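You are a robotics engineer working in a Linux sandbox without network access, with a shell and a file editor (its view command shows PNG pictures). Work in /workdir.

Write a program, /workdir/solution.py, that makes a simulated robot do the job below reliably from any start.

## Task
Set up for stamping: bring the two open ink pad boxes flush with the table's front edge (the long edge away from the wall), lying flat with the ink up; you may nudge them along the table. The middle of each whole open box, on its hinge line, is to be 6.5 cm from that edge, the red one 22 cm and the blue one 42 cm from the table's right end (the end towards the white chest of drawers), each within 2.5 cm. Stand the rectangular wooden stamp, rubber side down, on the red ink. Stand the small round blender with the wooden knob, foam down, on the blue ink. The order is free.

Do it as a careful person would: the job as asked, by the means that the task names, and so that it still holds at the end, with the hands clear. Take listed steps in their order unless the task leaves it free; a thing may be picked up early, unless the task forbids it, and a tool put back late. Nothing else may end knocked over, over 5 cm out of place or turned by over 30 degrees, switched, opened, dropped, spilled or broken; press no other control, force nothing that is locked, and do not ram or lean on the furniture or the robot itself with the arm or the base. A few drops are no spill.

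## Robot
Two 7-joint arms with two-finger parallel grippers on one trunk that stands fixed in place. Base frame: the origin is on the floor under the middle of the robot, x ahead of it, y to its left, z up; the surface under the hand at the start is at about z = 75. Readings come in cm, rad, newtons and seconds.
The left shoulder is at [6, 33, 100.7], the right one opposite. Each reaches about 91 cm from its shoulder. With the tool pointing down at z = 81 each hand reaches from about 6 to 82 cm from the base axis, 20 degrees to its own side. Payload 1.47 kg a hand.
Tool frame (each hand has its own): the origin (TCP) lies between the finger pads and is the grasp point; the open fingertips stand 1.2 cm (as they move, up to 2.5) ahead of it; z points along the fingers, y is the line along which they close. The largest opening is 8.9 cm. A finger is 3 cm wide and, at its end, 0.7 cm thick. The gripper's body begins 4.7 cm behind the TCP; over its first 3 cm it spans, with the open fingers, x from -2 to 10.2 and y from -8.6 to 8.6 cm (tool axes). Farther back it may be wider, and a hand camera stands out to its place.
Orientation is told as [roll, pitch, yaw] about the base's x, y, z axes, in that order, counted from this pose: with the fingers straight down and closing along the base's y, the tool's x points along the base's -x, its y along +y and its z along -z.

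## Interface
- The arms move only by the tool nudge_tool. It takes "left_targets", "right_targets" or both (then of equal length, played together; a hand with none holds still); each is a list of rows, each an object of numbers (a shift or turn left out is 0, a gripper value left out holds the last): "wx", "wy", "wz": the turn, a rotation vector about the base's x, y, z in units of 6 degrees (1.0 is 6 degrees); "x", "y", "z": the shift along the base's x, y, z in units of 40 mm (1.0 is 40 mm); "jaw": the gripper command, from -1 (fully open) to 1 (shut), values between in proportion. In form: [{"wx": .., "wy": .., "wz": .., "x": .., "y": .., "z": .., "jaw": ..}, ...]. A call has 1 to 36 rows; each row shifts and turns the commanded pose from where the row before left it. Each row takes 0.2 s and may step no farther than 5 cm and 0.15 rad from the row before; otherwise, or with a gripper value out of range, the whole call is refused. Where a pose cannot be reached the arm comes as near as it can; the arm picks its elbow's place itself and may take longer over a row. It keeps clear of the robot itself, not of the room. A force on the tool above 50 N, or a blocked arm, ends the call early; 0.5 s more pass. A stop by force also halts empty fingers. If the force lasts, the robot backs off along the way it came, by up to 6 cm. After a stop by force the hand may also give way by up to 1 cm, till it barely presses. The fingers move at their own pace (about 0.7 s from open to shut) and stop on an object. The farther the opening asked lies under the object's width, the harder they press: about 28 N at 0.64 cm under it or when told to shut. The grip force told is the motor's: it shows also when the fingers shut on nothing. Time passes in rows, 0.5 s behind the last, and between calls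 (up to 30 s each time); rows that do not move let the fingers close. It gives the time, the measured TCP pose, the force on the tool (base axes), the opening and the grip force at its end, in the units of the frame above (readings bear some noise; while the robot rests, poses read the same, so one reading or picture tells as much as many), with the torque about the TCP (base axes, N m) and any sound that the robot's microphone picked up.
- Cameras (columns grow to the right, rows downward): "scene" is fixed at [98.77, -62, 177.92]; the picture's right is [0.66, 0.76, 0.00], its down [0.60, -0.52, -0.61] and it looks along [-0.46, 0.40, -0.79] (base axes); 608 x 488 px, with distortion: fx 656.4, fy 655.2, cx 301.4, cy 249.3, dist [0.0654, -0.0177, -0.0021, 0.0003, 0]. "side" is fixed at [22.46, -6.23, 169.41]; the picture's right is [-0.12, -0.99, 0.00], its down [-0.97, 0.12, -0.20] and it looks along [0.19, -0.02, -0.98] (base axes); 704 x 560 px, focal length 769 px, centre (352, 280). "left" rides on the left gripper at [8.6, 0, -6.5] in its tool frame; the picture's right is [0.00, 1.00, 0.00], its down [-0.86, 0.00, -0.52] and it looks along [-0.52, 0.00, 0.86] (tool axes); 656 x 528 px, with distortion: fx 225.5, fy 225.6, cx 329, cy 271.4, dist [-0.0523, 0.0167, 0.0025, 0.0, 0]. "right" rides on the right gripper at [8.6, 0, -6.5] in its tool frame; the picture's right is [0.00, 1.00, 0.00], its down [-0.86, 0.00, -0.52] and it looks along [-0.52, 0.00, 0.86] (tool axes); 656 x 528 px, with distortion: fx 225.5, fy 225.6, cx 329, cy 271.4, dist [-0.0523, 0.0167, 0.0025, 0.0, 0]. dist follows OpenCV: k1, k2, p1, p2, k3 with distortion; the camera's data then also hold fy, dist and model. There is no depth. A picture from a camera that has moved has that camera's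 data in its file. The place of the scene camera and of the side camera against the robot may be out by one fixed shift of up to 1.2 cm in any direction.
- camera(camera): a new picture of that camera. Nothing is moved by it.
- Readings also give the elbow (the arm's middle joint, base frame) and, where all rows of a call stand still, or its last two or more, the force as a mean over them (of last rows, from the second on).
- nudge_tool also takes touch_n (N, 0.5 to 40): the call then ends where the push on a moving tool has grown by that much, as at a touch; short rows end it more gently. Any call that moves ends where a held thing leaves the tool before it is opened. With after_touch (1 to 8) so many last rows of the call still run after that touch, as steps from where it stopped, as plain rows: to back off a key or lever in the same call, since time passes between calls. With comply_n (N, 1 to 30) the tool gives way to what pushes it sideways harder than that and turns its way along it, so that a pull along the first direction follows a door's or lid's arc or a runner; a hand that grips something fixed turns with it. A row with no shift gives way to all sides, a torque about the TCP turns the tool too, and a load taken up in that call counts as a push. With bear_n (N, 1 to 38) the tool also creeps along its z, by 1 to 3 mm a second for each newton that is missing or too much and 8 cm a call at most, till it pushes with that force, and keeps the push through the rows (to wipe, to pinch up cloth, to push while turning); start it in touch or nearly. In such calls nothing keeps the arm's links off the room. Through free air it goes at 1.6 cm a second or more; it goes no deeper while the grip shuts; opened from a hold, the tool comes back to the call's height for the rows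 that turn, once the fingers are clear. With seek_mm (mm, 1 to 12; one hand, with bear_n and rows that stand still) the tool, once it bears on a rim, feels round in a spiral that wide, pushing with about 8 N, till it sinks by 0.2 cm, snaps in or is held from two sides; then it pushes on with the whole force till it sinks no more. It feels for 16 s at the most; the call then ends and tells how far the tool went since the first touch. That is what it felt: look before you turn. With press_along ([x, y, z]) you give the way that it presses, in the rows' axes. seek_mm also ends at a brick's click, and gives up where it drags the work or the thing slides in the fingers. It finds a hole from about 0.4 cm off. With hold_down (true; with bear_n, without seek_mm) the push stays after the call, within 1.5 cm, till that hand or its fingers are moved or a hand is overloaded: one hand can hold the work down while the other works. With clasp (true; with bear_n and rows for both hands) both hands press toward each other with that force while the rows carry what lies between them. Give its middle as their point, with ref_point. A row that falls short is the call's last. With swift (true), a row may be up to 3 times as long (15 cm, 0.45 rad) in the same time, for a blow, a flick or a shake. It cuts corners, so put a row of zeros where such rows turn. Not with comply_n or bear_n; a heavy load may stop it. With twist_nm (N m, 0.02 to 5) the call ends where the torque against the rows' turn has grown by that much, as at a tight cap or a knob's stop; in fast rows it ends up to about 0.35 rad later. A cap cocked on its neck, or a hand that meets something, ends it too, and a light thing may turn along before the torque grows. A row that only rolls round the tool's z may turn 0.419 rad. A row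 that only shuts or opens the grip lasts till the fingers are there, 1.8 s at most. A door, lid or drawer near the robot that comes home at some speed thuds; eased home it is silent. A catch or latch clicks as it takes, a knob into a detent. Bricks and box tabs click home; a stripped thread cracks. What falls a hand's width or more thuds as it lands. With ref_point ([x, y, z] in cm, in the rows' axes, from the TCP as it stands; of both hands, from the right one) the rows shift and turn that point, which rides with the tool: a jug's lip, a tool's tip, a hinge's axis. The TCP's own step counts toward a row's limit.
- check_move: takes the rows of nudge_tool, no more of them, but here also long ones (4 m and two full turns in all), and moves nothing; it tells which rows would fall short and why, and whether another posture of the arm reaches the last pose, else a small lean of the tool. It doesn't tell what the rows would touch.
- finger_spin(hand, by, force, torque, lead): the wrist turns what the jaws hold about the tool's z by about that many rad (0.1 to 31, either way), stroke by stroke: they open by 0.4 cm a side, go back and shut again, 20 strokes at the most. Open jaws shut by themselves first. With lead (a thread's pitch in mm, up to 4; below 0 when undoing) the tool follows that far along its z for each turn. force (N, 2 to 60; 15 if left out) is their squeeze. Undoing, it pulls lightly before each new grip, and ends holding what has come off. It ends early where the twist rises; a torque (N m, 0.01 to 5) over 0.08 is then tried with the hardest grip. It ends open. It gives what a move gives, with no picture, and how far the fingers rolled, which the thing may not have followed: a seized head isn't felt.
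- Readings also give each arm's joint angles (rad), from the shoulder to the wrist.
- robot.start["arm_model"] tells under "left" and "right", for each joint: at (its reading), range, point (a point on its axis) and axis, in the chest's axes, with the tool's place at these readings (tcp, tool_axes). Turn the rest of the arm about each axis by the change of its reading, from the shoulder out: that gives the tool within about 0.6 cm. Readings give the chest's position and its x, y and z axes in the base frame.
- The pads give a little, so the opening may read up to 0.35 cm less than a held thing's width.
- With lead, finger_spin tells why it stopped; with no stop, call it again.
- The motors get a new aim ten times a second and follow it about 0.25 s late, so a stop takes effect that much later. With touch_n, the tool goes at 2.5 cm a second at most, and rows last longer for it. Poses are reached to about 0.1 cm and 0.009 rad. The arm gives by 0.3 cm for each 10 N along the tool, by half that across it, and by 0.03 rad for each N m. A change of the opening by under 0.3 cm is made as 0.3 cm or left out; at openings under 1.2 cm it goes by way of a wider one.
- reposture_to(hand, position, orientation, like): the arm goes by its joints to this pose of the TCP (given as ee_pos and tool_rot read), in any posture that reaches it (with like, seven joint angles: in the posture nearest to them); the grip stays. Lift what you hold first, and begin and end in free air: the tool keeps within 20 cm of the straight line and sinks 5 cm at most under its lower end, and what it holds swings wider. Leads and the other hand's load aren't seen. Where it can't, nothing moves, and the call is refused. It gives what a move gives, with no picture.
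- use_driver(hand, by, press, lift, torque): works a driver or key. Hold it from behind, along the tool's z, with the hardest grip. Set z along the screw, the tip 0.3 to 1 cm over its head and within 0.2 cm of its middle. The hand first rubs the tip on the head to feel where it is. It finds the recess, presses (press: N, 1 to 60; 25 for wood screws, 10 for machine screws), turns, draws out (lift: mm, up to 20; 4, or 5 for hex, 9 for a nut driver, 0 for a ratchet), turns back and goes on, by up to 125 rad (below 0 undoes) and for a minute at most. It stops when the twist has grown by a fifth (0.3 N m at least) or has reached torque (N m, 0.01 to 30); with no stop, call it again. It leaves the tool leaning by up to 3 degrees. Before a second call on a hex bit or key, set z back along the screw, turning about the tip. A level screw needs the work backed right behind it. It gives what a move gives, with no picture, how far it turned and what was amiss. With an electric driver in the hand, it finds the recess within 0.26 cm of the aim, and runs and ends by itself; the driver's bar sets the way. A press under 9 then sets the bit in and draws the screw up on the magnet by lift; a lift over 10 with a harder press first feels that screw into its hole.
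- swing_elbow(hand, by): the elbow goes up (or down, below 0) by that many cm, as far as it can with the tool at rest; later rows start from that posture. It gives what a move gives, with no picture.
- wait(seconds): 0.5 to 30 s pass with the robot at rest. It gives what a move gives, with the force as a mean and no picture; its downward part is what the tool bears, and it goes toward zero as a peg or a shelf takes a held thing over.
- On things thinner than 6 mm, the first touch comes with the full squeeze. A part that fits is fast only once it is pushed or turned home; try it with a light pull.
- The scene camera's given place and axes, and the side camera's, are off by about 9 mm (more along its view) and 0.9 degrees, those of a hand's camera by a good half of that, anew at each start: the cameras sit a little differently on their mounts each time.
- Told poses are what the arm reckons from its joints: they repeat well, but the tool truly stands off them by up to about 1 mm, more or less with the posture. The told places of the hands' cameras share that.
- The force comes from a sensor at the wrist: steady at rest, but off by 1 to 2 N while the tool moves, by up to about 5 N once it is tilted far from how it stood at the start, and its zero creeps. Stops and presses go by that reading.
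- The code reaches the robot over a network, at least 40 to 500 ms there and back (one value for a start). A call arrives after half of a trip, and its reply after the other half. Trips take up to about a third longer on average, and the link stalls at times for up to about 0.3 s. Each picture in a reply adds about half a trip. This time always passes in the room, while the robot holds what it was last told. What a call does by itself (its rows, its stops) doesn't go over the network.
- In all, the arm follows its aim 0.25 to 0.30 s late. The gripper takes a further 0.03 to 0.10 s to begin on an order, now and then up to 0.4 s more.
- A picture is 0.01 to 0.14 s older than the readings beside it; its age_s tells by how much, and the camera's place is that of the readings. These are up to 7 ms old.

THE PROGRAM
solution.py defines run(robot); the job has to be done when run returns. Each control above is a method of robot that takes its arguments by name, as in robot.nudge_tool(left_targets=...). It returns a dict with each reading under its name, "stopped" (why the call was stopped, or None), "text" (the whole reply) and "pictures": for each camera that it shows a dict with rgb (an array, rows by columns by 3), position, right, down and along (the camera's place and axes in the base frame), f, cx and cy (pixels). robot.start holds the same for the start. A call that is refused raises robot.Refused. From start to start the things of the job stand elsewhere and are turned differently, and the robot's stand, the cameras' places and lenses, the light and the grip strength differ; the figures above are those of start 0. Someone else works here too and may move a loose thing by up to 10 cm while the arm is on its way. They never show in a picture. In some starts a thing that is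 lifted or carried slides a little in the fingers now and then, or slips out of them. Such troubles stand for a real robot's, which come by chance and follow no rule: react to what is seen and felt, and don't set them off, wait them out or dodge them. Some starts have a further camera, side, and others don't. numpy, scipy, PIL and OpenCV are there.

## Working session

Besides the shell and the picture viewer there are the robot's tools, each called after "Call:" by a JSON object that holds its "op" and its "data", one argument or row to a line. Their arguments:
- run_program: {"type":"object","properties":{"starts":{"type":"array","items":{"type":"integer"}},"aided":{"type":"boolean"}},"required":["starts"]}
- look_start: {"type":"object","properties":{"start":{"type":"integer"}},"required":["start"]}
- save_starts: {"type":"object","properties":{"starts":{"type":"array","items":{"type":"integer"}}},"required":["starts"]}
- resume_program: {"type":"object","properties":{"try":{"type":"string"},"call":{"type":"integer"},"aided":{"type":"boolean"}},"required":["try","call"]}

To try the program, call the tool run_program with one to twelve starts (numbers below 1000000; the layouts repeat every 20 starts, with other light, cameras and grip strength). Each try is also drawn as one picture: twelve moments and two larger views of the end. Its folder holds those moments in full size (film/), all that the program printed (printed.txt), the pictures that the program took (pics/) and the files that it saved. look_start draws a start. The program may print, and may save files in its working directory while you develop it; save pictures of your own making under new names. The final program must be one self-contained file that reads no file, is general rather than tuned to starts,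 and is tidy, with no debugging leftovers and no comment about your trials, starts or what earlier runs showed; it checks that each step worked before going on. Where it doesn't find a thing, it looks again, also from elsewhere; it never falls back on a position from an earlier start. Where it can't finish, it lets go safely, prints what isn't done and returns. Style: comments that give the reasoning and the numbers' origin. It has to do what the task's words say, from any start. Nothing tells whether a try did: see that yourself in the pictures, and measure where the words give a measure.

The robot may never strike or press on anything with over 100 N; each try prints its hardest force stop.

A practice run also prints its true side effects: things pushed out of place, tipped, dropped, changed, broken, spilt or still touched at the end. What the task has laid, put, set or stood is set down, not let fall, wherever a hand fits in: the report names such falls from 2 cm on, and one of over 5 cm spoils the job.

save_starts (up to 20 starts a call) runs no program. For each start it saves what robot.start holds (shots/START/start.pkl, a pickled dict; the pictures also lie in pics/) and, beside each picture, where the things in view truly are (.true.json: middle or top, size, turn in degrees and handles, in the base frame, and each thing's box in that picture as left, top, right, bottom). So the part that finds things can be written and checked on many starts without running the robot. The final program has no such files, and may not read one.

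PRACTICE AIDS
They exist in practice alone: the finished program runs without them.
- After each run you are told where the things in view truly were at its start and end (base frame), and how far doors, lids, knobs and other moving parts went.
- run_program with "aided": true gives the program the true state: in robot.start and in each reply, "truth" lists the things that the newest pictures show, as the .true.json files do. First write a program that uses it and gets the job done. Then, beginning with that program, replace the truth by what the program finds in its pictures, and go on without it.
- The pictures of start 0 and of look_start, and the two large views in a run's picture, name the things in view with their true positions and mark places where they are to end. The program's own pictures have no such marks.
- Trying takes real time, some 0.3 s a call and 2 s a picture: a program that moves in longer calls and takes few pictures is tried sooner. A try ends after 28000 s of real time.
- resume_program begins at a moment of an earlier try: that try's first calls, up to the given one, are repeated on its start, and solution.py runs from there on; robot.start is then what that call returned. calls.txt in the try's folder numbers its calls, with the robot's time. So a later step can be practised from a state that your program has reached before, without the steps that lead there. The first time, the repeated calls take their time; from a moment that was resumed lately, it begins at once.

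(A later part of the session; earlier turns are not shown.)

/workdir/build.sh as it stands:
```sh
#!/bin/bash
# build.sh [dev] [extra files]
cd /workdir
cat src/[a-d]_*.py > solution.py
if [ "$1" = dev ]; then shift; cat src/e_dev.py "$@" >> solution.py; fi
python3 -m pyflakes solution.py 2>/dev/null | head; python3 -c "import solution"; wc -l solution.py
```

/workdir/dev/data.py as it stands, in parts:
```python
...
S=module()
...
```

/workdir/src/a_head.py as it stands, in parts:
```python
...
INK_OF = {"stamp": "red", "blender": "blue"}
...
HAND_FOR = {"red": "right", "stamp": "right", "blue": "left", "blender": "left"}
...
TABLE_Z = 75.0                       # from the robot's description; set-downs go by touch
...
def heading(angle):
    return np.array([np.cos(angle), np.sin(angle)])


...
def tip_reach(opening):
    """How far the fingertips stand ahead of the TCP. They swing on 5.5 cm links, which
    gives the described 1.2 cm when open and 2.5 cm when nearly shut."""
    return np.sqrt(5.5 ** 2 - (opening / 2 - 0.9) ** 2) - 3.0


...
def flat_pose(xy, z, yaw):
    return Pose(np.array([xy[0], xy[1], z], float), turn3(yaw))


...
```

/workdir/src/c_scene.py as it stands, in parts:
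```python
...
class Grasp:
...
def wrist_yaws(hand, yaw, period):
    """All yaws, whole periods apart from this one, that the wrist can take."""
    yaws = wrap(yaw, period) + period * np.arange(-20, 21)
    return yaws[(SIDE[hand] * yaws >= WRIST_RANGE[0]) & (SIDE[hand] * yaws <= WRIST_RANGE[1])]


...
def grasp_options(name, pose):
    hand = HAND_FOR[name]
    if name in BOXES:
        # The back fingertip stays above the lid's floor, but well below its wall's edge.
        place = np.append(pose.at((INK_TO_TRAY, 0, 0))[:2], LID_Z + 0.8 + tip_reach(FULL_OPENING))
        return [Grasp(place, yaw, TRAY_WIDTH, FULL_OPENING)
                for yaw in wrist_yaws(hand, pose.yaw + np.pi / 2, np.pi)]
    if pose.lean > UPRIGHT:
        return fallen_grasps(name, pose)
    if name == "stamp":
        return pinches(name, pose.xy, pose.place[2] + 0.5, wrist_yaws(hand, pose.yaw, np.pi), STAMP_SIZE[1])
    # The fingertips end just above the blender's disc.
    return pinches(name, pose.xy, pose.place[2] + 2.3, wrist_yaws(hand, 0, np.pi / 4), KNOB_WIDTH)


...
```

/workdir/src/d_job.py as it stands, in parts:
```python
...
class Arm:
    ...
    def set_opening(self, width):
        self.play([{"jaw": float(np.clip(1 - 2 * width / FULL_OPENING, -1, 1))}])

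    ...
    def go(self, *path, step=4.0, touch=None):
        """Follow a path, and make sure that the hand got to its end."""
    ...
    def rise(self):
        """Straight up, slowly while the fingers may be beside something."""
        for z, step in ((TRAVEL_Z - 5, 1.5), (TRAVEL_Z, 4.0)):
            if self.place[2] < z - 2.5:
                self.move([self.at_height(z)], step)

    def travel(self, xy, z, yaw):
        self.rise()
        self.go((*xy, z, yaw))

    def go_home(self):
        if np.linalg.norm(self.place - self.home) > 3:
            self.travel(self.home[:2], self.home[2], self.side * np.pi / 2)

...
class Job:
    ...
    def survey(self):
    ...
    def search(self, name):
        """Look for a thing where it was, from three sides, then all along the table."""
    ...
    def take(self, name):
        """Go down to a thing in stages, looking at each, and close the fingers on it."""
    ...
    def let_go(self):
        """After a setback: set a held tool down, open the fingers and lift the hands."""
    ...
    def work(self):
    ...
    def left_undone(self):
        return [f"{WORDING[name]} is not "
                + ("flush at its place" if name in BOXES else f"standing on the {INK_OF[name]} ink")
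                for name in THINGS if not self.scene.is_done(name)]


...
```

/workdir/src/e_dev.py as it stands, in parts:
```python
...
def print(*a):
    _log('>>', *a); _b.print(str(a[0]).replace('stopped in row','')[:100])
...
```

```bash
cd /workdir && cat src/b_see.py
```

```text
# ======================================================================================
# Pictures
# ======================================================================================

class View:
    """One picture with its camera. `mount` is the camera's error (shift and rotation vector,
    in its own axes); `tool` and `opening` tell where the gripper hides the picture."""

    def __init__(self, picture, mount=None, tool=None, opening=None):
        self.rgb = np.asarray(picture["rgb"])
        axes = np.column_stack([picture[key] for key in ("right", "down", "along")])
        self.told = Pose(np.array(picture["position"], float),
                         Rotation.from_matrix(axes).as_matrix())
        self.matrix = np.array([[picture["f"], 0, picture["cx"]],
                                [0, picture.get("fy", picture["f"]), picture["cy"]],
                                [0, 0, 1]], float)
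        self.dist = np.array(picture.get("dist", np.zeros(5)), float)
        self.tool, self.opening = tool, opening
        # Ratios of the channels don't change in a shadow, so they tell materials apart.
        self.smooth = cv2.GaussianBlur(self.rgb.astype(np.float32), (0, 0), 0.8)
        red, green, blue = np.moveaxis(np.log(self.smooth + 4), 2, 0)
        self.yellow, self.redness = (red + green) / 2 - blue, red - green
        self.bright = np.log(self.rgb.astype(np.float32).mean(axis=2) + 4)
        self.set_mount(np.zeros(6) if mount is None else mount)

    def mounted(self, mount):
        return self.told.times(Pose(mount[:3], Rotation.from_rotvec(mount[3:]).as_matrix()))

    def set_mount(self, mount):
        self.camera = self.mounted(mount)
        self.free = np.ones(self.rgb.shape[:2], np.uint8)
        if self.tool is not None:
            self.hide_gripper()

    def hide_gripper(self):
        """Mask the fingers (3 cm wide, spreading toward their links) and the body."""
        half, tip = self.opening / 2 - 0.15, tip_reach(self.opening) + 0.25
        outline = ((half, tip), (half + 1.3, tip), (half + 4.5, -2.5), (9.5, -4.7), (half, -4.7))
        parts = [[(x, side * y, z) for x in (-1.8, 1.8) for y, z in outline] for side in (-1, 1)]
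        parts.append([(x, y, z) for x in (-3, 3) for y in (-9.5, 9.5) for z in (-4.3, -7)])
        mix = np.linspace(0, 1, 8)[:, None, None, None]
        for corners in map(np.array, parts):
            # Points along every chord, since the lens bends straight edges.
            points = (corners[:, None] * mix + corners[None] * (1 - mix)).reshape(-1, 3)
            pixels = self.project(self.tool.at(points))
            pixels = pixels[pixels[:, 0] > -5e3].astype(np.int32)
            if len(pixels):
                cv2.fillConvexPoly(self.free, cv2.convexHull(pixels), 0)

    def project(self, points):
        """Pixels of points; far outside the picture for what is behind or beside the lens."""
        local = (np.asarray(points, float) - self.camera.place) @ self.camera.axes
        depth = np.maximum(local[..., 2], 0.1)
        x, y = local[..., 0] / depth, local[..., 1] / depth
        k1, k2, p1, p2, k3 = self.dist
        r2 = x * x + y * y
        gain = 1 + r2 * (k1 + r2 * (k2 + r2 * k3))
        bent = np.stack([x * gain + 2 * p1 * x * y + p2 * (r2 + 2 * x * x),
                         y * gain + 2 * p2 * x * y + p1 * (r2 + 2 * y * y)], axis=-1)
        pixels = bent * np.diag(self.matrix)[:2] + self.matrix[:2, 2]
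        pixels[(local[..., 2] < 0.5) | (r2 > 4)] = -1e4
        return pixels

    def rays(self, pixels):
        pixels = np.asarray(pixels, float).reshape(-1, 1, 2)
        flat = cv2.undistortPoints(pixels, self.matrix, self.dist).reshape(-1, 2)
        return np.column_stack([flat, np.ones(len(flat))])

    def land(self, rays, z, camera=None):
        """Where rays meet the level z."""
        camera = camera or self.camera
        way = rays @ camera.axes.T
        length = (z - camera.place[2]) / np.minimum(way[:, 2], -1e-3)
        return camera.xy + way[:, :2] * length[:, None]

    def relevel(self, xy, z_from, z_to):
        """The place at level z_to that lies on the same line of sight as xy at z_from."""
        eye = self.camera.place
        return eye[:2] + (xy - eye[:2]) * (eye[2] - z_to) / (eye[2] - z_from)

    def map(self, z, cell):
        """A grid at level z over all that the camera sees steeply."""
        reach = min(1.73 * (self.camera.place[2] - z), 40)
        steps = np.arange(-reach, reach, cell)
        return grid(steps + self.camera.place[0], steps + self.camera.place[1], z)

    def sample(self, image, points):
        """An image's values at a 2-D array of points, and which of them are in view."""
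        pixels = self.project(points).astype(np.float32)
        return (cv2.remap(image, pixels, None, cv2.INTER_LINEAR),
                cv2.remap(self.free, pixels, None, cv2.INTER_NEAREST) > 0)

    def steep(self, points):
        """True within 60 degrees of straight down; flatter sight is too coarse to measure."""
        way = np.asarray(points) - self.camera.place
        return np.hypot(way[..., 0], way[..., 1]) < -1.73 * way[..., 2]

    def shows(self, point, radius):
        """Whether a thing of this radius at this point would be in plain view."""
        points = point + grid((-radius, 0, radius), (-radius, 0, radius), 0.0)
        return bool(np.all(self.sample(self.bright, points)[1] & self.steep(points)))

    def balance(self, table_points):
        """Take the camera's colour cast out: make the bare table's hue zero."""
        yellow, seen = self.sample(self.yellow, table_points)
        redness, _ = self.sample(self.redness, table_points)
        if seen.sum() < 30:
            return False
        self.yellow = self.yellow - np.median(yellow[seen])
        self.redness = self.redness - np.median(redness[seen])
        return True


# ---- Ink boxes ----

@dataclass
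class InkSight:
    rect: Rect
    rays: np.ndarray        # toward the ink's outline, for the calibration


def find_ink(view, colour):
    """The ink of one colour: a strongly coloured rectangle of the right size, or None."""
    red, green, blue = np.moveaxis(view.smooth, 2, 0)
    if colour == "red":     # wood and kraft card are reddish too, but hold far more green
        strength = red - np.maximum(green, blue)
        mask = (strength > 0.4 * red) & (strength > 15) & (green - blue < 0.25 * (red - blue))
    else:
        strength = blue - red
        mask = (strength > 0.25 * blue) & (strength > 12) & (blue > 1.08 * green)
    mask = cv2.morphologyEx(mask.astype(np.uint8), cv2.MORPH_OPEN, np.ones((3, 3)))
    _, labels, stats, middles = cv2.connectedComponentsWithStats(mask)
    blobs = [i for i in np.argsort(-stats[:, 4]) if i > 0 and stats[i, 4] >= 30]
    if not blobs:
        return None
    places = view.land(view.rays(middles[blobs]), INK_Z)
    for place in places[:6]:
        # A tool on the ink can cut it in two in the picture, so near blobs count as one.
        parts = np.array(blobs)[np.linalg.norm(places - place, axis=1) < 9]
        sight = fit_ink(view, strength, np.isin(labels, parts).astype(np.uint8))
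        if sight:
            return sight
    return None


def fit_ink(view, strength, mask):
    """Fit the ink's rectangle to the line where its colour has fallen to half."""
    x, y, w, h = cv2.boundingRect(mask)
    left, top = max(x - 6, 0), max(y - 6, 0)
    window = np.s_[top:y + h + 6, left:x + w + 6]
    near = strength[window] * cv2.dilate(mask[window], np.ones((5, 5)))
    fine = cv2.resize(near, None, fx=4, fy=4, interpolation=cv2.INTER_CUBIC)
    inked = (fine > np.median(strength[mask > 0]) / 2).astype(np.uint8)
    outline = np.vstack(cv2.findContours(inked, cv2.RETR_EXTERNAL, cv2.CHAIN_APPROX_NONE)[0])[:, 0]
    pixels = (outline[::max(1, len(outline) // 240)] + 0.5) / 4 - 0.5 + (left, top)
    rays = view.rays(pixels)
    points = view.land(rays, INK_Z)
    middle, size, degrees = cv2.minAreaRect(points.astype(np.float32))
    yaw = np.radians(degrees) + (np.pi / 2 if size[0] > size[1] else 0)
    rough = Rect(np.array(middle), wrap(yaw, np.pi), np.sort(size))
    if np.any(np.abs(rough.size / INK_SIZE - 1) > 0.2):
        return None
    # Drop the outline along the gripper, the picture's border and a tool on the ink.
    clear = cv2.erode(view.free, np.ones((5, 5)), borderValue=0)
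    column, row = np.clip(np.round(pixels).astype(int), 0, np.array(clear.shape[::-1]) - 1).T
    keep = (clear[row, column] > 0) & (rough.outside(points) > -0.45)
    if keep.sum() < 40:
        return None
    fit = least_squares(lambda p: Rect(p[:2], p[2], INK_SIZE * p[3]).outside(points[keep]),
                        [*rough.middle, rough.yaw, 1.0], loss="soft_l1", f_scale=0.05)
    rect = Rect(fit.x[:2], fit.x[2], INK_SIZE * fit.x[3])
    # All four sides must show, and be straight, or the middle is not pinned down.
    local = (points[keep] - rect.middle) @ turn2(rect.yaw)
    on_side = np.abs(np.hstack([local, -local]) - np.tile(rect.size / 2, 2)) < 0.3
    if on_side.sum(axis=0).min() < 6 or np.median(np.abs(fit.fun)) > 0.15:
        return None
    return InkSight(rect, rays[keep])


def box_pose(view, ink):
    """The box's pose from its ink. The lid, grey where the table is brown, gives the way round."""
    def grey(yaw):
        lid = flat_pose(ink.middle, LID_Z, yaw).at(grid(np.linspace(5.5, 9.5, 6),
                                                        np.linspace(-4, 4, 9), 0.0))
        yellow, seen = view.sample(view.yellow, lid)
        return np.mean(yellow[seen] < -0.12) if seen.sum() > 20 else None
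    behind, before = grey(ink.yaw), grey(ink.yaw + np.pi)
    turned = behind is not None and before is not None and behind < 0.1 and before > 0.8
    return flat_pose(ink.middle, INK_Z, ink.yaw + np.pi * turned)


def calibrate(sightings):
    """Find the hand cameras' mount errors that make all pictures agree on where the inks are.
    sightings: (hand, view, landmark, InkSight). Returns the mounts and the worst misfit (cm)."""
    hands = sorted({hand for hand, _, _, _ in sightings})
    marks = {mark: [*ink.rect.middle, ink.rect.yaw] for _, _, mark, ink in sightings}
    names = list(marks)
    spread = np.tile([0.5] * 3 + [0.01] * 3, len(hands))    # described: 5 mm, half a degree

    def misfits(x):
        mounts = x[:len(spread)].reshape(-1, 6)
        inks = x[len(spread):-2].reshape(-1, 3)
        for hand, view, mark, ink in sightings:
            pose = inks[names.index(mark)]
            points = view.land(ink.rays, INK_Z, view.mounted(mounts[hands.index(hand)]))
            yield Rect(pose[:2], pose[2], x[-2:]).outside(points)

    def residuals(x):
        # An outline counts as 8 measures (4 corners), each good to 0.05 cm. Its size is
        # left 0.1 cm of play, since blur moves the half-colour line.
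        return np.concatenate([m * np.sqrt(8 / len(m)) / 0.05 for m in misfits(x)]
                              + [x[:len(spread)] / spread, (x[-2:] - INK_SIZE) / 0.1])

    x = np.concatenate([np.zeros(len(spread)), *marks.values(), INK_SIZE])
    x = least_squares(residuals, x, x_scale="jac").x
    x = least_squares(residuals, x, x_scale="jac", loss="soft_l1", f_scale=0.5).x
    worst = max(np.mean(np.abs(m)) for m in misfits(x))
    return dict(zip(hands, x[:len(spread)].reshape(-1, 6))), worst


# ---- Table ----

class Table:
    """The table's front right corner. In its frame x runs in from the front edge and y along
    that edge from the right end."""

    def __init__(self, corner, yaw):
        self.corner, self.yaw = corner, yaw

    def to_base(self, local):
        return self.corner + np.asarray(local, float) @ turn2(self.yaw).T

    def to_local(self, xy):
        return (xy - self.corner) @ turn2(self.yaw)

    def margin(self, xy):
        """How far in from the nearer of the two edges."""
        return np.min(self.to_local(xy), axis=-1)


def bare_map(views, points):
    """For each point at table level: how many views show the table's own hue there, and how
    many show the point at all. The floor is 0.1 yellower, grey furniture as much less."""
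    bare, seen = np.zeros((2, *points.shape[:2]), np.float32)
    for view in views:
        yellow, visible = view.sample(view.yellow, points)
        visible &= view.steep(points)
        bare += np.exp(-(yellow / 0.075) ** 2) * visible
        seen += visible
    return bare, seen


def find_table(views, inks):
    """The two straight lines, in front of the inks and to their right, at which the table's
    hue ends. Merging views at table level keeps those sharp and smears all on the floor."""
    origin, cell = np.min(inks, axis=0), 0.2
    xs, ys = np.arange(-35, 30, cell), np.arange(-50, 40, cell)
    bare, seen = bare_map(views, grid(xs + origin[0], ys + origin[1], TABLE_Z))

    def strongest_rise(bare, seen, places, limit):
        count = seen.sum(axis=1)
        rise = np.convolve(bare.sum(axis=1) / (count + 30), [0.2] * 5 + [0] + [-0.2] * 5, "same")
        covered = np.convolve(count > 30, np.ones(13), "same") == 13
        rise *= covered & (places < limit)
        return rise.max(), places[rise.argmax()]

    def squared(degrees):
        warp = cv2.getRotationMatrix2D((-ys[0] / cell, -xs[0] / cell), -degrees, 1)
        return [cv2.warpAffine(image, warp, image.shape[::-1]) for image in (bare, seen)]

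    def front_edge(degrees):
        return strongest_rise(*[image[:, ys > -10] for image in squared(degrees)], xs, 0)

    degrees = max(np.arange(-20, 20.1, 0.25), key=lambda d: front_edge(d)[0])
    front_rise, front = front_edge(degrees)
    rows = (xs > front + 1) & (xs < front + 30)
    end_rise, end = strongest_rise(*[image[rows].T for image in squared(degrees)], ys, -4)
    if min(front_rise, end_rise) < 0.18:    # grain and joints in the top stay under 0.1
        return None
    return Table(origin + turn2(np.radians(degrees)) @ (front, end), np.radians(degrees))


# ---- Stamp, by the print on its top ----

def print_pattern(u, v):
    """Darkness of the print: a word of 3.75 x 1.15 cm, half ink, in a frame of 4.8 x 2.15."""
    word = np.maximum(np.abs(u) - 1.87, np.abs(v) - 0.58)
    frame = np.maximum(np.abs(u) - 2.4, np.abs(v) - 1.08)
    return 0.5 * np.clip(0.5 - word / 0.15, 0, 1) + 0.3 * np.exp(-(frame / 0.1) ** 2)


FACE = grid(np.linspace(-2.7, 2.7, 55), np.linspace(-1.4, 1.4, 29), STAMP_SIZE[2])
FACE_PRINT = print_pattern(FACE[..., 0], FACE[..., 1])
FACE_BARE = FACE_PRINT < 0.05
WORD_ROWS = np.abs(FACE[:, 0, 0]) < 1.75
FROM_FRAME = np.maximum(np.abs(FACE[..., 0]) - 2.4, np.abs(FACE[..., 1]) - 1.08)


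def print_match(view, pose):
    """Correlation of the stamp's top, at this pose, with its print; 0 if it is hidden."""
    bright, seen = view.sample(view.bright, pose.at(FACE))
    if seen.mean() < 0.6:
        return 0.0
    # Smear the single letters into a bar, then take out shadows that cross the face.
    weight = seen.astype(np.float32)
    bright[WORD_ROWS] = (cv2.blur((bright * weight)[WORD_ROWS], (1, 7))
                         / (cv2.blur(weight[WORD_ROWS], (1, 7)) + 1e-6))
    bare = weight * FACE_BARE.astype(np.float32)
    light = cv2.GaussianBlur(bright * bare, (0, 0), 6) / (cv2.GaussianBlur(bare, (0, 0), 6) + 1e-6)
    dark, model = (light - bright)[seen], FACE_PRINT[seen]
    dark, model = dark - dark.mean(), model - model.mean()
    # The 0.04 stands for grain, so that a faint likeness in plain wood scores low.
    return float(np.mean(dark * model) / (np.hypot(dark.std(), 0.04) * model.std()))


def is_stamp_top(view, pose):
    """Any dark streak, such as a shadow, correlates with the word. The true top also has
    strong contrast, the thin frame, and the wood's hue (0.05 to 0.15) all over."""
    bright, seen = view.sample(view.bright, pose.at(FACE))
    yellow, _ = view.sample(view.yellow, pose.at(FACE))
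    word, frame, between = (bright[part & seen].mean() for part in (
        FACE_PRINT > 0.45, np.abs(FROM_FRAME) < 0.06, FACE_BARE & (FROM_FRAME < 0)))
    low, middle, high = np.percentile(yellow[FACE_BARE & seen], (5, 50, 95))
    return (between - word > 0.28 and between - frame > 0.015
            and low > -0.04 and middle > 0.03 and high < 0.3)


def print_peaks(view, table, support):
    """Poses of a standing stamp at the likeliest places of the print, seen from above."""
    cell, top = 0.15, TABLE_Z + STAMP_SIZE[2]
    points = view.map(top, cell)
    bright, seen = view.sample(view.bright, points)
    yellow, _ = view.sample(view.yellow, points)
    disc = cv2.getStructuringElement(cv2.MORPH_ELLIPSE, (11, 11))    # wider than the word
    dark = np.minimum(cv2.morphologyEx(bright, cv2.MORPH_BLACKHAT, disc), 0.6) * seen
    wooden = cv2.blur(((yellow > 0.01) & (yellow < 0.32)).astype(np.float32), (17, 17)) > 0.7
    allowed = seen & wooden & view.steep(points) & (table.margin(points[..., :2]) > -4)
    patch = grid(np.arange(-21, 22) * cell, np.arange(-21, 22) * cell, 0.0)[..., :2]
    yaws, responses = np.arange(0, np.pi, np.pi / 16), []
    for yaw in yaws:
        u, v = np.moveaxis(patch @ turn2(yaw), 2, 0)
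        face = (np.abs(u) < 2.75) & (np.abs(v) < 1.45)
        kernel = print_pattern(u, v)
        kernel = (kernel - kernel[face].mean()) * face
        responses.append(cv2.filter2D(dark, -1, kernel.astype(np.float32)))
    response, turn = np.max(responses, axis=0) * allowed, np.argmax(responses, axis=0)
    for _ in range(6):
        row, column = np.unravel_index(response.argmax(), response.shape)
        if response[row, column] <= 0:
            return
        response[max(row - 10, 0):row + 11, max(column - 10, 0):column + 11] = 0
        peak = points[row, column, :2]
        z = support(view.relevel(peak, top, INK_Z + STAMP_SIZE[2]), peak)
        yield flat_pose(view.relevel(peak, top, z + STAMP_SIZE[2]), z, yaws[turn[row, column]])


def find_stamp(view, table, support):
    """The stamp standing on its rubber, as (match, pose), or None. Its wood is hardly
    yellower than the table, so the print is searched for and the hue only confirms it."""
    found = []
    for start in print_peaks(view, table, support):
        z = start.place[2]
        best, match = climb(lambda p: print_match(view, flat_pose(p, z, p[2])),
                            [*start.xy, start.yaw], (0.25, 0.25, 0.08), 4)
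        pose = flat_pose(best, z, best[2])
        if match > 0.72 and is_stamp_top(view, pose):    # the true top gives 0.77 to 0.93
            found.append((match, pose))
    return max(found, key=lambda item: item[0], default=None)


# ---- Tools, by the outline of their wood ----

def block(length, width, bottom, top):
    return np.array([(x * length / 2, y * width / 2, z)
                     for x in (-1, 1) for y in (-1, 1) for z in (bottom, top)])


def turned(*profile):
    """Points on a round part, from its (radius, height) pairs."""
    return np.array([(*(radius * heading(angle)), height) for radius, height in profile
                     for angle in np.arange(16) * np.pi / 8])


@dataclass
class Shape:
    sole: np.ndarray     # the rubber or the foam
    wood: list           # convex parts
    hue: float           # half of what its wood is yellower than the table

    @property
    def points(self):
        return np.vstack([self.sole, *self.wood])

    @property
    def middle(self):
        return np.array([0, 0, self.points[:, 2].max() / 2])


SHAPES = {
    "stamp": Shape(block(5.4, 2.8, 0, 0.35), [block(5.7, 3.1, 0.35, 2.35)], 0.06),
    "blender": Shape(turned((1.6, 0), (1.6, 0.7)),
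                     [turned((1.6, 0.7), (1.65, 1.15), (0.65, 1.7)),                 # disc
                      turned((0.65, 1.7), (0.62, 2.9)),                              # neck
                      turned((0.62, 2.9), (1.2, KNOB_AT), (1.1, 5.75), (0.2, 6.1))], 0.115)}
KRAFT_HUE = 0.39     # the kraft tag is at 0.45, the tools' wood at 0.1 to 0.35


def wood_evidence(view, table, threshold):
    """Per pixel: +1 for wood, -1 for anything else, 0 where that can't be told, which is
    behind the gripper and where the wooden floor lies behind."""
    core = (view.yellow > threshold) & (view.redness < 0.27) & (view.smooth[..., 0] > 25)
    core = cv2.morphologyEx(core.astype(np.uint8), cv2.MORPH_OPEN, np.ones((3, 3)))
    # The outline lies half way between the wood's hue and its background's; against the
    # blue ink that is far below the threshold.
    half_way = np.minimum(threshold, threshold + cv2.erode(view.yellow, np.ones((7, 7))) / 2 + 0.03)
    evidence = np.clip((view.yellow - half_way) / 0.04, -1, 1)
    evidence[(cv2.dilate(core, np.ones((5, 5))) == 0) | (view.redness > 0.35)] = -1
    height, width = core.shape
    pixels = np.stack(np.meshgrid(np.arange(0, width, 2), np.arange(0, height, 2)), axis=-1) + 0.5
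    margin = table.margin(view.land(view.rays(pixels), TABLE_Z)).reshape(pixels.shape[:2])
    on_table = cv2.resize(margin.astype(np.float32), (width, height)) > 0.4
    evidence[(evidence > 0) & ~on_table] = 0
    return evidence * view.free


def wood_spots(view, evidence, z):
    """Places at level z that show a patch of wood of a tool's size, with little around it."""
    cell = 0.4
    points = view.map(z, cell)
    wood, _ = view.sample(((evidence > 0) & (view.yellow < KRAFT_HUE)).astype(np.float32), points)
    # A tool gives about 0.35; the ribbon is too thin for that, and the tags are too large.
    near, far = (cv2.GaussianBlur(wood, (0, 0), radius / cell) for radius in (1.2, 3.5))
    response = (near - 1.7 * far) * view.steep(points)
    peaks = (response > 0.17) & (response == cv2.dilate(response, np.ones((15, 15))))
    return points[peaks][np.argsort(-response[peaks])][:6, :2]


class Outline:
    """Compares a tool's outline with the wood in a window of the picture around a point."""
    SIZE = 180       # pixels; enlarged, so that the fit is finer than the picture's own
    RADIUS = 6.5     # cm; holds either tool however it lies

    def __init__(self, view, evidence, shape, point):
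        self.view, self.shape, self.points = view, shape, shape.points
        self.ends = np.cumsum([len(part) for part in (shape.sole, *shape.wood)])[:-1]
        self.middle = view.project(point[None])[0]
        depth = max((point - view.camera.place) @ view.camera.axes[:, 2], 1)
        self.zoom = self.SIZE / 2 / min(view.matrix[0, 0] * self.RADIUS / depth, 160)
        self.per_cm = self.zoom * view.matrix[0, 0] / depth
        warp = np.column_stack([np.eye(2) * self.zoom, self.SIZE / 2 - self.zoom * self.middle])
        self.evidence, self.yellow = (cv2.warpAffine(image, warp, (self.SIZE, self.SIZE))
                                      for image in (evidence, view.yellow))

    def draw(self, pose):
        mask = np.zeros((self.SIZE, self.SIZE), np.uint8)
        pixels = (self.view.project(pose.at(self.points)) - self.middle) * self.zoom + self.SIZE / 2
        sole, *wood = np.split((np.clip(pixels, -999, 999) * 16).astype(np.int32), self.ends)
        for part in wood:
            cv2.fillConvexPoly(mask, cv2.convexHull(part), 1, cv2.LINE_8, 4)
        if pose.inverse().at(self.view.camera.place)[2] < 0:    # the sole hides the wood
            cv2.fillConvexPoly(mask, cv2.convexHull(sole), 0, cv2.LINE_8, 4)
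        return mask

    def gain(self, pose):
        """Wood covered less other things covered, in cm^2."""
        mask = self.draw(pose)
        return cv2.mean(self.evidence, mask)[0] * cv2.countNonZero(mask) / self.per_cm ** 2

    def match(self, pose):
        """1 if the outline is full of wood and there is none around it."""
        mask = self.draw(pose)
        away = cv2.distanceTransform(1 - mask, cv2.DIST_L2, 3) / self.per_cm
        inside, around = self.evidence[mask > 0], self.evidence[(away > 0.2) & (away < 0.9)]
        if len(inside) < 50 or np.abs(inside).mean() < 0.55:
            return 0.0
        if np.median(self.yellow[mask > 0]) > KRAFT_HUE:
            return 0.0
        covered, spilt = np.maximum(inside, 0).sum(), np.maximum(around, 0).sum()
        return float(covered / (np.abs(inside).sum() + spilt))


def find_blender(view, table, support):
    """The blender standing on its foam, as (match, pose), or None."""
    shape, found = SHAPES["blender"], []
    evidence = wood_evidence(view, table, shape.hue)
    for spot in wood_spots(view, evidence, TABLE_Z + 3):
        z = support(view.relevel(spot, TABLE_Z + 3, INK_Z + 3), spot)
        xy = view.relevel(spot, TABLE_Z + 3, z + 3)
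        outline = Outline(view, evidence, shape, np.append(xy, z + 3))
        xy, _ = climb(lambda p: outline.gain(flat_pose(p, z, 0)), xy, (0.6, 0.6))
        pose = flat_pose(xy, z, 0)
        found.append((outline.match(pose), pose))
    # The blender gives over 0.85; the stamp on its side can come to 0.75.
    return max((item for item in found if item[0] > 0.79), key=lambda item: item[0], default=None)


def shifted(shape, pose, shift, spin):
    """A tool's pose after a shift, and a turn (rotation vector) about its middle."""
    axes = Rotation.from_rotvec(spin).as_matrix() @ pose.axes
    return Pose(pose.at(shape.middle) + shift - axes @ shape.middle, axes)


def fit_tool(views, table, tool, point):
    """A tool near a point, lying in any way, from pictures of several sides: (match, pose)."""
    shape = SHAPES[tool]
    outlines = [Outline(view, wood_evidence(view, table, shape.hue), shape, point) for view in views]

    def gain(pose):
        return sum(outline.gain(pose) for outline in outlines)

    def refine(pose, size, halvings):
        best, _ = climb(lambda p: gain(shifted(shape, pose, p[:3], p[3:])),
                        np.zeros(6), np.repeat((size, size / 3), 3), halvings)
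        return shifted(shape, pose, best[:3], best[3:])

    # Standing, leaning, on its side, upside down and on its end; each in eight directions.
    tilts = ((0, 0), (0, 0.9), (0, np.pi / 2), (0, np.pi), (np.pi / 2, 0))
    starts = [turn3(yaw, *tilt) for tilt in tilts for yaw in np.arange(8) * np.pi / 4]
    poses = [refine(Pose(point - axes @ shape.middle, axes), 0.9, 2) for axes in starts]
    pose = max((refine(pose, 0.45, 4) for pose in sorted(poses, key=gain)[-6:]), key=gain)
    return float(np.median([outline.match(pose) for outline in outlines])), pose


def follow_tool(view, table, tool, pose):
    """A fallen tool where it was last seen, give or take a little: (match, pose), or None."""
    shape = SHAPES[tool]
    outline = Outline(view, wood_evidence(view, table, shape.hue), shape, pose.at(shape.middle))

    def at(p):
        return shifted(shape, pose, (p[0], p[1], 0), (0, 0, p[2]))

    pose = at(climb(lambda p: outline.gain(at(p)), np.zeros(3), (0.3, 0.3, 0.06), 3)[0])
    match = outline.match(pose)
    return (match, pose) if match > 0.75 else None
```

```bash
cd /workdir && grep -n -B4 -A6 '>> Trying' runs/009_start42/dbg.txt | cut -c1-200; grep grip runs/009_start42/dbg.txt; cat dev/x2.py; cat dev/t7.py; cat dev/data.py
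```

```text
32-  view 23 z90 red[ 45.46 -20.85  76.4 ]/-0 stamp[ 45.54 -20.9   76.4 ]/89 
33-STEP ('stand_on_ink', 'blender')
34-  view 24 z91 blender[45.43 20.14 75.  ]/0 
35-  view 25 z85 blender[47.   11.87 75.  ]/0 
36:>> Trying again: the blender has moved.
37-STEP ('search', 'blender')
38-  view 26 z94 blue[45.37 -1.04 76.4 ]/-0 red[ 45.46 -20.88  76.4 ]/-0 stamp[ 45.51 -21.14  76.4 ]/90 doubt blender
39-  examine blender [47.06 11.83] True (array([47.06, 11.88, 78.05]), 0)
40-STEP ('stand_on_ink', 'blender')
41-  view 30 z91 blender[47.02 11.84 75.  ]/0 
42-  view 31 z85 blender[46.98 11.84 75.  ]/0 
  grip 6.60 -> 7.24 [ 56.71 -14.98  77.67] -1.58
  grip 6.60 -> 7.59 [55.89  0.01 77.32] 1.57
  grip 2.40 -> 3.18 [ 63.05 -25.2   77.9 ] -1.75
  grip 1.55 -> 2.31 [47.05 11.78 79.75] 1.56

def run(robot):
    import pickle
    T={}
    cam=robot.camera
    job=Job(robot); job.survey(); sc=job.scene; D=[]
    rng=np.random.default_rng(int(abs(robot.start['pictures']['scene']['position'][0])*1000))
    for tool in ('stamp','blender'):
      try:
        if tool in sc.doubted: job.search(tool)
        arm=job.arm(HAND_FOR[tool]); p=sc.poses[tool]
        if tool=='stamp':
            yaw=min(wrist_yaws(arm.hand,p.yaw+np.pi/2,np.pi),key=lambda y:abs(abs(y)-2.5))
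            g=Grasp(np.append(p.xy,77.8),yaw,5.8,8.0)
            sc.grasps=lambda n,leave_out=():[g]
        else: del sc.grasps
        arm,g=job.take(tool)
        arm.go(g.place+(0,0,6),g.yaw)
        box=sc.poses[INK_OF[tool]]; kind=rng.choice(['bare','rim','lid','ink','rim'])
        off={'bare':(-3,arm.side*11),'rim':(rng.uniform(-2,3),arm.side*rng.uniform(4.5,6.5)),'lid':(rng.uniform(5,8),0),'ink':(rng.uniform(-1,1),0)}[kind]
        xy=box.xy+off; yaw=arm.side*rng.uniform(1.2,4.2)
        tilt=np.radians(rng.uniform(55,65) if tool=='stamp' else rng.uniform(45,60))
        arm.go((*xy,g.place[2]+6),yaw)
        back=heading(yaw)*(-1.5 if tool=='stamp' else -3)*-1
        arm.go((*(xy+back),84),yaw,pitch=tilt)
        arm.go((*(xy+back),(80.3 if tool=='stamp' else 81.6)-(1.3 if kind=='bare' else 0)),yaw,pitch=tilt,step=1)
        arm.set_opening(8.9); arm.rise(); robot.wait(seconds=2)
        views=[]
        for turn,z,c in ((1,94,4),(.5,87,-2),(1,87,-2),(1.5,87,-2)):
            yaw=arm.side*turn*np.pi
            arm.travel(xy+c*heading(yaw),z,yaw)
            r=robot.camera(camera=arm.hand); pic=r['pictures'][arm.hand]
            T.update({t['name']:t for t in r['truth']})
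            views.append(dict(pic=pic,mount=arm.mount,place=arm.place,angles=arm.angles,w=arm.opening))
            if turn==1 and z==94:
                name={'stamp':'wooden block stamp','blender':'foam ink blender'}[tool]
                xy=np.array(T[name]['centre'][:2])+rng.uniform(-1,1,2)
        D.append(dict(tool=tool,kind=kind,views=views,truth=dict(T),table=(sc.table.corner,sc.table.yaw),boxes={c:(sc.poses[c].xy,sc.poses[c].yaw) for c in FROM_RIGHT_END}))
        _b.print(tool,kind,T[name]['centre'],T[name]['tilt'])
      except (Setback,robot.Refused) as e:
        _b.print('fail',tool,str(e)[:80]); job.let_go()
    for d in D:
        for v in d['views']: v['pic']['rgb']=cv2.imencode('.png',v['pic']['rgb'])[1]
    pickle.dump(D,open('tipped.pkl','wb'))
from data import *
import time,collections
R=collections.defaultdict(list); miss=collections.Counter(); M={}; t0=time.time(); nv=0
for d in DIRS:
    L=load(d); C=[l for l in L if l['tag'].startswith('cal')]
    sg=[(l['hand'],l['view'],c,S.find_ink(l['view'],c)) for l in C for c in('red','blue')]
    M[d],worst=S.calibrate([s for s in sg if s[3]])
    for l in L:
        l['view'].set_mount(M[d][l['hand']]); assert l['view'].balance(truth_world(l)[2])
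    tab,inks,_,_=truth_world(L[0]); t=S.find_table([l['view'] for l in C],inks)

    for l in L:
        if l['tag'] in('toolgrip','toolup','toolover','toolset'): continue
        v=l['view']; T=l['truth']; _,inks,_,sup=truth_world(l); nv+=1
        for name,key,f in(('stamp','wooden block stamp',S.find_stamp),('blender','foam ink blender',S.find_blender),('red','ink red',0),('blue','ink blue',0)):
            tr=T[key]; c=np.array(tr.get('centre',tr.get('top')))
            if f: r=f(v,t,sup)
            else:
                r=S.find_ink(v,name); r=r and (1,S.box_pose(v,r.rect))
            if r is None:
                if v.shows(c,3.5 if f else 5.5) or (l['tag'][:4]==('tool' if f else 'none') or l['tag'][:3]==('none' if f else 'box')) and (l['hand']=='right')==(name in('stamp','red')): miss[name,l['tag'],l['hand']]+=1
                continue
            err=r[1].xy-c[:2]; dr=c[:2]-v.camera.xy; dr/=np.linalg.norm(dr)
            ye=0 if name=='blender' else abs(np.degrees(S.wrap(r[1].yaw-np.radians(tr['yaw']+(0 if f else 90)),np.pi if f else 2*np.pi)))
            if np.linalg.norm(err)>1 : print('  BAD',name,l['tag'],l['hand'],r[0],err)
            R[name,l['tag']].append((r[0],np.linalg.norm(err),err@dr,ye))
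pickle.dump(M,open('mounts.pkl','wb'))
print((time.time()-t0)/nv)
for k in sorted(R):
    a=np.array(R[k])
    if k[0]!='blue': print(*k,len(a),'q %.2f/%.2f'%(a[:,0].min(),np.median(a[:,0])),'err %.2f/%.2f along %.2f yaw %.1f'%(np.median(a[:,1]),a[:,1].max(),np.median(a[:,2]),a[:,3].max()))
print(dict(miss))
import pickle,glob,cv2,numpy as np,sys,types
def module(*names):
    m=types.ModuleType('sol'); sys.modules['sol']=m
    exec(compile(''.join(open(f).read() for f in sorted(glob.glob('/workdir/src/[a-d]_*.py'))),'sol','exec'),m.__dict__); return m
S=module()
def load(d,mounts=None):
    L=pickle.load(open(d+'/log.pkl','rb'))
    for l in L:
        l['pic']['rgb']=cv2.imdecode(l['pic']['rgb'],-1)
        tool=S.Pose(np.array(l['pos']),S.turn3(*l['rot'][::-1])@S.TOOL_DOWN)
        l['view']=S.View(l['pic'],mounts and mounts[l['hand']],tool,l['w'])
    return L
DIRS=sorted(glob.glob('/workdir/runs/00[34]_start*'))
np.set_printoptions(precision=2,suppress=True,linewidth=200)
def truth_world(l):
    T=l['truth']; tab=S.Table(np.array(T['right end of the table']['top'][:2])-(13,33),0.)
    inks=[np.array(T['ink '+c]['top'][:2]) for c in ('red','blue')]
    pts=S.grid(np.arange(1,26,.5),np.arange(1,80,.5),75.); pts[...,:2]+=tab.corner; pts=pts.reshape(-1,3)
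    for k in inks: pts=pts[(np.abs(pts[:,0]-k[0]-3.6)>8.5)|(np.abs(pts[:,1]-k[1])>7)]
    sup=lambda hi,lo:76.4 if any(abs(hi[0]-k[0])<3.6 and abs(hi[1]-k[1])<5.5 for k in inks) else 75.
    return tab,inks,pts[None],sup
```

```bash
cd /workdir && sed -i 's/LID_Z + 0.8 + tip_reach(FULL_OPENING))/LID_Z + 1.1 + tip_reach(FULL_OPENING))/' src/c_scene.py && python3 - <<'E'
import sys; sys.path.insert(0,'dev')
from data import *
print(S.LID_Z+1.1+S.tip_reach(8.9), S.tip_reach(8.9), S.tip_reach(7.3))
E
cd dev && timeout 550 python3 t7.py 2>&1 | tail -50
```

```text
77.60089276225898 1.2008927622589933 1.7631397208144124
0.3407897988176034
blender boxcheck 9 q 0.89/0.91 err 0.15/0.29 along -0.11 yaw 0.0
blender boxhigh 6 q 0.95/0.97 err 0.10/0.16 along 0.03 yaw 0.0
blender cal0 10 q 0.94/0.97 err 0.11/0.25 along -0.07 yaw 0.0
blender cal1 15 q 0.96/0.98 err 0.13/0.21 along -0.07 yaw 0.0
blender cal2 4 q 0.98/0.99 err 0.08/0.18 along -0.06 yaw 0.0
blender final 2 q 0.98/0.98 err 0.16/0.16 along -0.15 yaw 0.0
blender toolcheck 11 q 0.95/0.96 err 0.08/0.17 along 0.01 yaw 0.0
blender tooldown 11 q 0.86/0.95 err 0.06/0.20 along 0.01 yaw 0.0
blender toolhigh 11 q 0.97/0.98 err 0.05/0.14 along -0.04 yaw 0.0
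blender toollow 11 q 0.96/0.97 err 0.07/0.11 along -0.02 yaw 0.0
red boxcheck 11 q 1.00/1.00 err 0.11/0.20 along -0.00 yaw 0.4
red boxdown 11 q 1.00/1.00 err 0.15/0.28 along -0.03 yaw 0.4
red boxend 11 q 1.00/1.00 err 0.15/0.45 along 0.04 yaw 0.7
red boxgrip 11 q 1.00/1.00 err 0.14/0.28 along -0.03 yaw 0.6
red boxhigh 11 q 1.00/1.00 err 0.14/0.18 along -0.03 yaw 0.3
red boxlow 12 q 1.00/1.00 err 0.12/0.23 along 0.02 yaw 0.3
red cal0 11 q 1.00/1.00 err 0.14/0.20 along -0.05 yaw 0.4
red cal1 22 q 1.00/1.00 err 0.13/0.20 along 0.07 yaw 0.4
red cal2 19 q 1.00/1.00 err 0.14/0.21 along 0.01 yaw 0.4
red final 18 q 1.00/1.00 err 0.16/0.26 along 0.03 yaw 1.2
red toolcheck 11 q 1.00/1.00 err 0.12/0.23 along -0.02 yaw 0.5
red toolhigh 6 q 1.00/1.00 err 0.13/0.18 along 0.09 yaw 0.8
red toollow 1 q 1.00/1.00 err 0.08/0.08 along 0.05 yaw 0.1
stamp boxcheck 2 q 0.91/0.91 err 0.17/0.20 along -0.08 yaw 0.4
stamp boxhigh 11 q 0.79/0.89 err 0.19/0.35 along 0.01 yaw 1.0
stamp cal0 11 q 0.78/0.88 err 0.17/0.26 along -0.03 yaw 0.8
stamp cal1 17 q 0.77/0.91 err 0.17/0.45 along 0.06 yaw 2.0
stamp cal2 7 q 0.85/0.91 err 0.11/0.22 along -0.07 yaw 1.1
stamp final 18 q 0.83/0.87 err 0.14/0.23 along 0.10 yaw 0.6
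stamp toolcheck 11 q 0.90/0.90 err 0.11/0.21 along 0.07 yaw 1.1
stamp tooldown 11 q 0.80/0.86 err 0.16/0.40 along 0.16 yaw 1.1
stamp toolhigh 11 q 0.90/0.91 err 0.12/0.19 along 0.09 yaw 0.8
stamp toollow 11 q 0.83/0.89 err 0.15/0.26 along 0.13 yaw 1.1
{('stamp', 'toollow', 'right'): 1, ('blender', 'cal2', 'left'): 1}
```

```bash
cd /workdir && cat > dev/x3.py <<'E'

MODE='drop'
_run=run
def run(robot):
    job=Job(robot); job.survey(); sc=job.scene
    job.survey=lambda:None
    rng=np.random.default_rng(int(abs(robot.start['pictures']['scene']['position'][0])*1000))
    job.tries['stamp']=job.tries['blender']=99; job.work(); job.tries.clear()
    for tool in ('stamp','blender'):
      try:
        if tool in sc.doubted: job.search(tool)
        arm=job.arm(HAND_FOR[tool]); p=sc.poses[tool]
        mode=MODE if MODE!='mix' else rng.choice(['drop','tilt'])
        if tool=='stamp' and mode=='tilt':
            yaw=min(wrist_yaws(arm.hand,p.yaw+np.pi/2,np.pi),key=lambda y:abs(abs(y)-2.5))
            g=Grasp(np.append(p.xy,77.8),yaw,5.8,8.0)
            arm.travel(p.xy,91,yaw); arm.set_opening(8.0); arm.go((*g.place,yaw),step=1); arm.set_opening(5.0)
        else: arm,g=job.take(tool)
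        arm.go((*(g.place+(0,0,6)),g.yaw))
        box=sc.poses[INK_OF[tool]]; kind=rng.choice(['bare','rim','lid','ink','rim'] if mode=='tilt' else ['rim','rim','hinge','back'])
        off={'bare':(3,arm.side*11),'rim':(rng.uniform(0,3),arm.side*rng.uniform(5.0,6.5)),'lid':(rng.uniform(5,8),0),'ink':(rng.uniform(0,1),0),
             'hinge':(rng.uniform(3.8,5),rng.uniform(-3,3)),'back':(rng.uniform(9.5,11.5),rng.uniform(-3,3))}[kind]
        xy=box.xy+off; yaw=arm.side*rng.uniform(1.2,4.2)
        if mode=='tilt':
            yaw=arm.side*rng.choice([rng.uniform(0.6,1.6),rng.uniform(4.6,5.0),rng.uniform(2.6,3.6)])
            tilt=np.radians(rng.uniform(55,65) if tool=='stamp' else rng.uniform(45,60))
            arm.go((*xy,g.place[2]+6,yaw))
            back=heading(yaw)*(1.5 if tool=='stamp' else 3)
            arm.go((*(xy+back),84,yaw,tilt))
            arm.go((*(xy+back),(80.3 if tool=='stamp' else 81.6)-(1.3 if kind=='bare' else 0),yaw,tilt),step=1)
        else:
            arm.go((*xy,g.place[2]+6,yaw)); arm.go((*xy,g.place[2]+3.1,yaw))
        arm.set_opening(8.9); arm.rise(); robot.wait(seconds=2)
        sc.poses[tool]=flat_pose(xy,TABLE_Z,0); sc.doubted.add(tool); sc.upset.add(tool)
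        r=robot.camera(camera=arm.hand); T={t['name']:t for t in r.get('truth',[])}
        t=T.get({'stamp':'wooden block stamp','blender':'foam ink blender'}[tool])
        print(f"TIP {tool} {mode} {kind} {t and t['centre']} {t and t['tilt']}")
      except (Setback,robot.Refused) as e:
        print('fail '+tool+' '+str(e)[:80]); job.let_go()
    job.work(); job.let_go()
    for arm in job.arms.values(): arm.go_home()
    print('undone '+str(job.left_undone())+str(dict(job.tries)))
E
./build.sh dev dev/x3.py
```

```text
1589 solution.py
```

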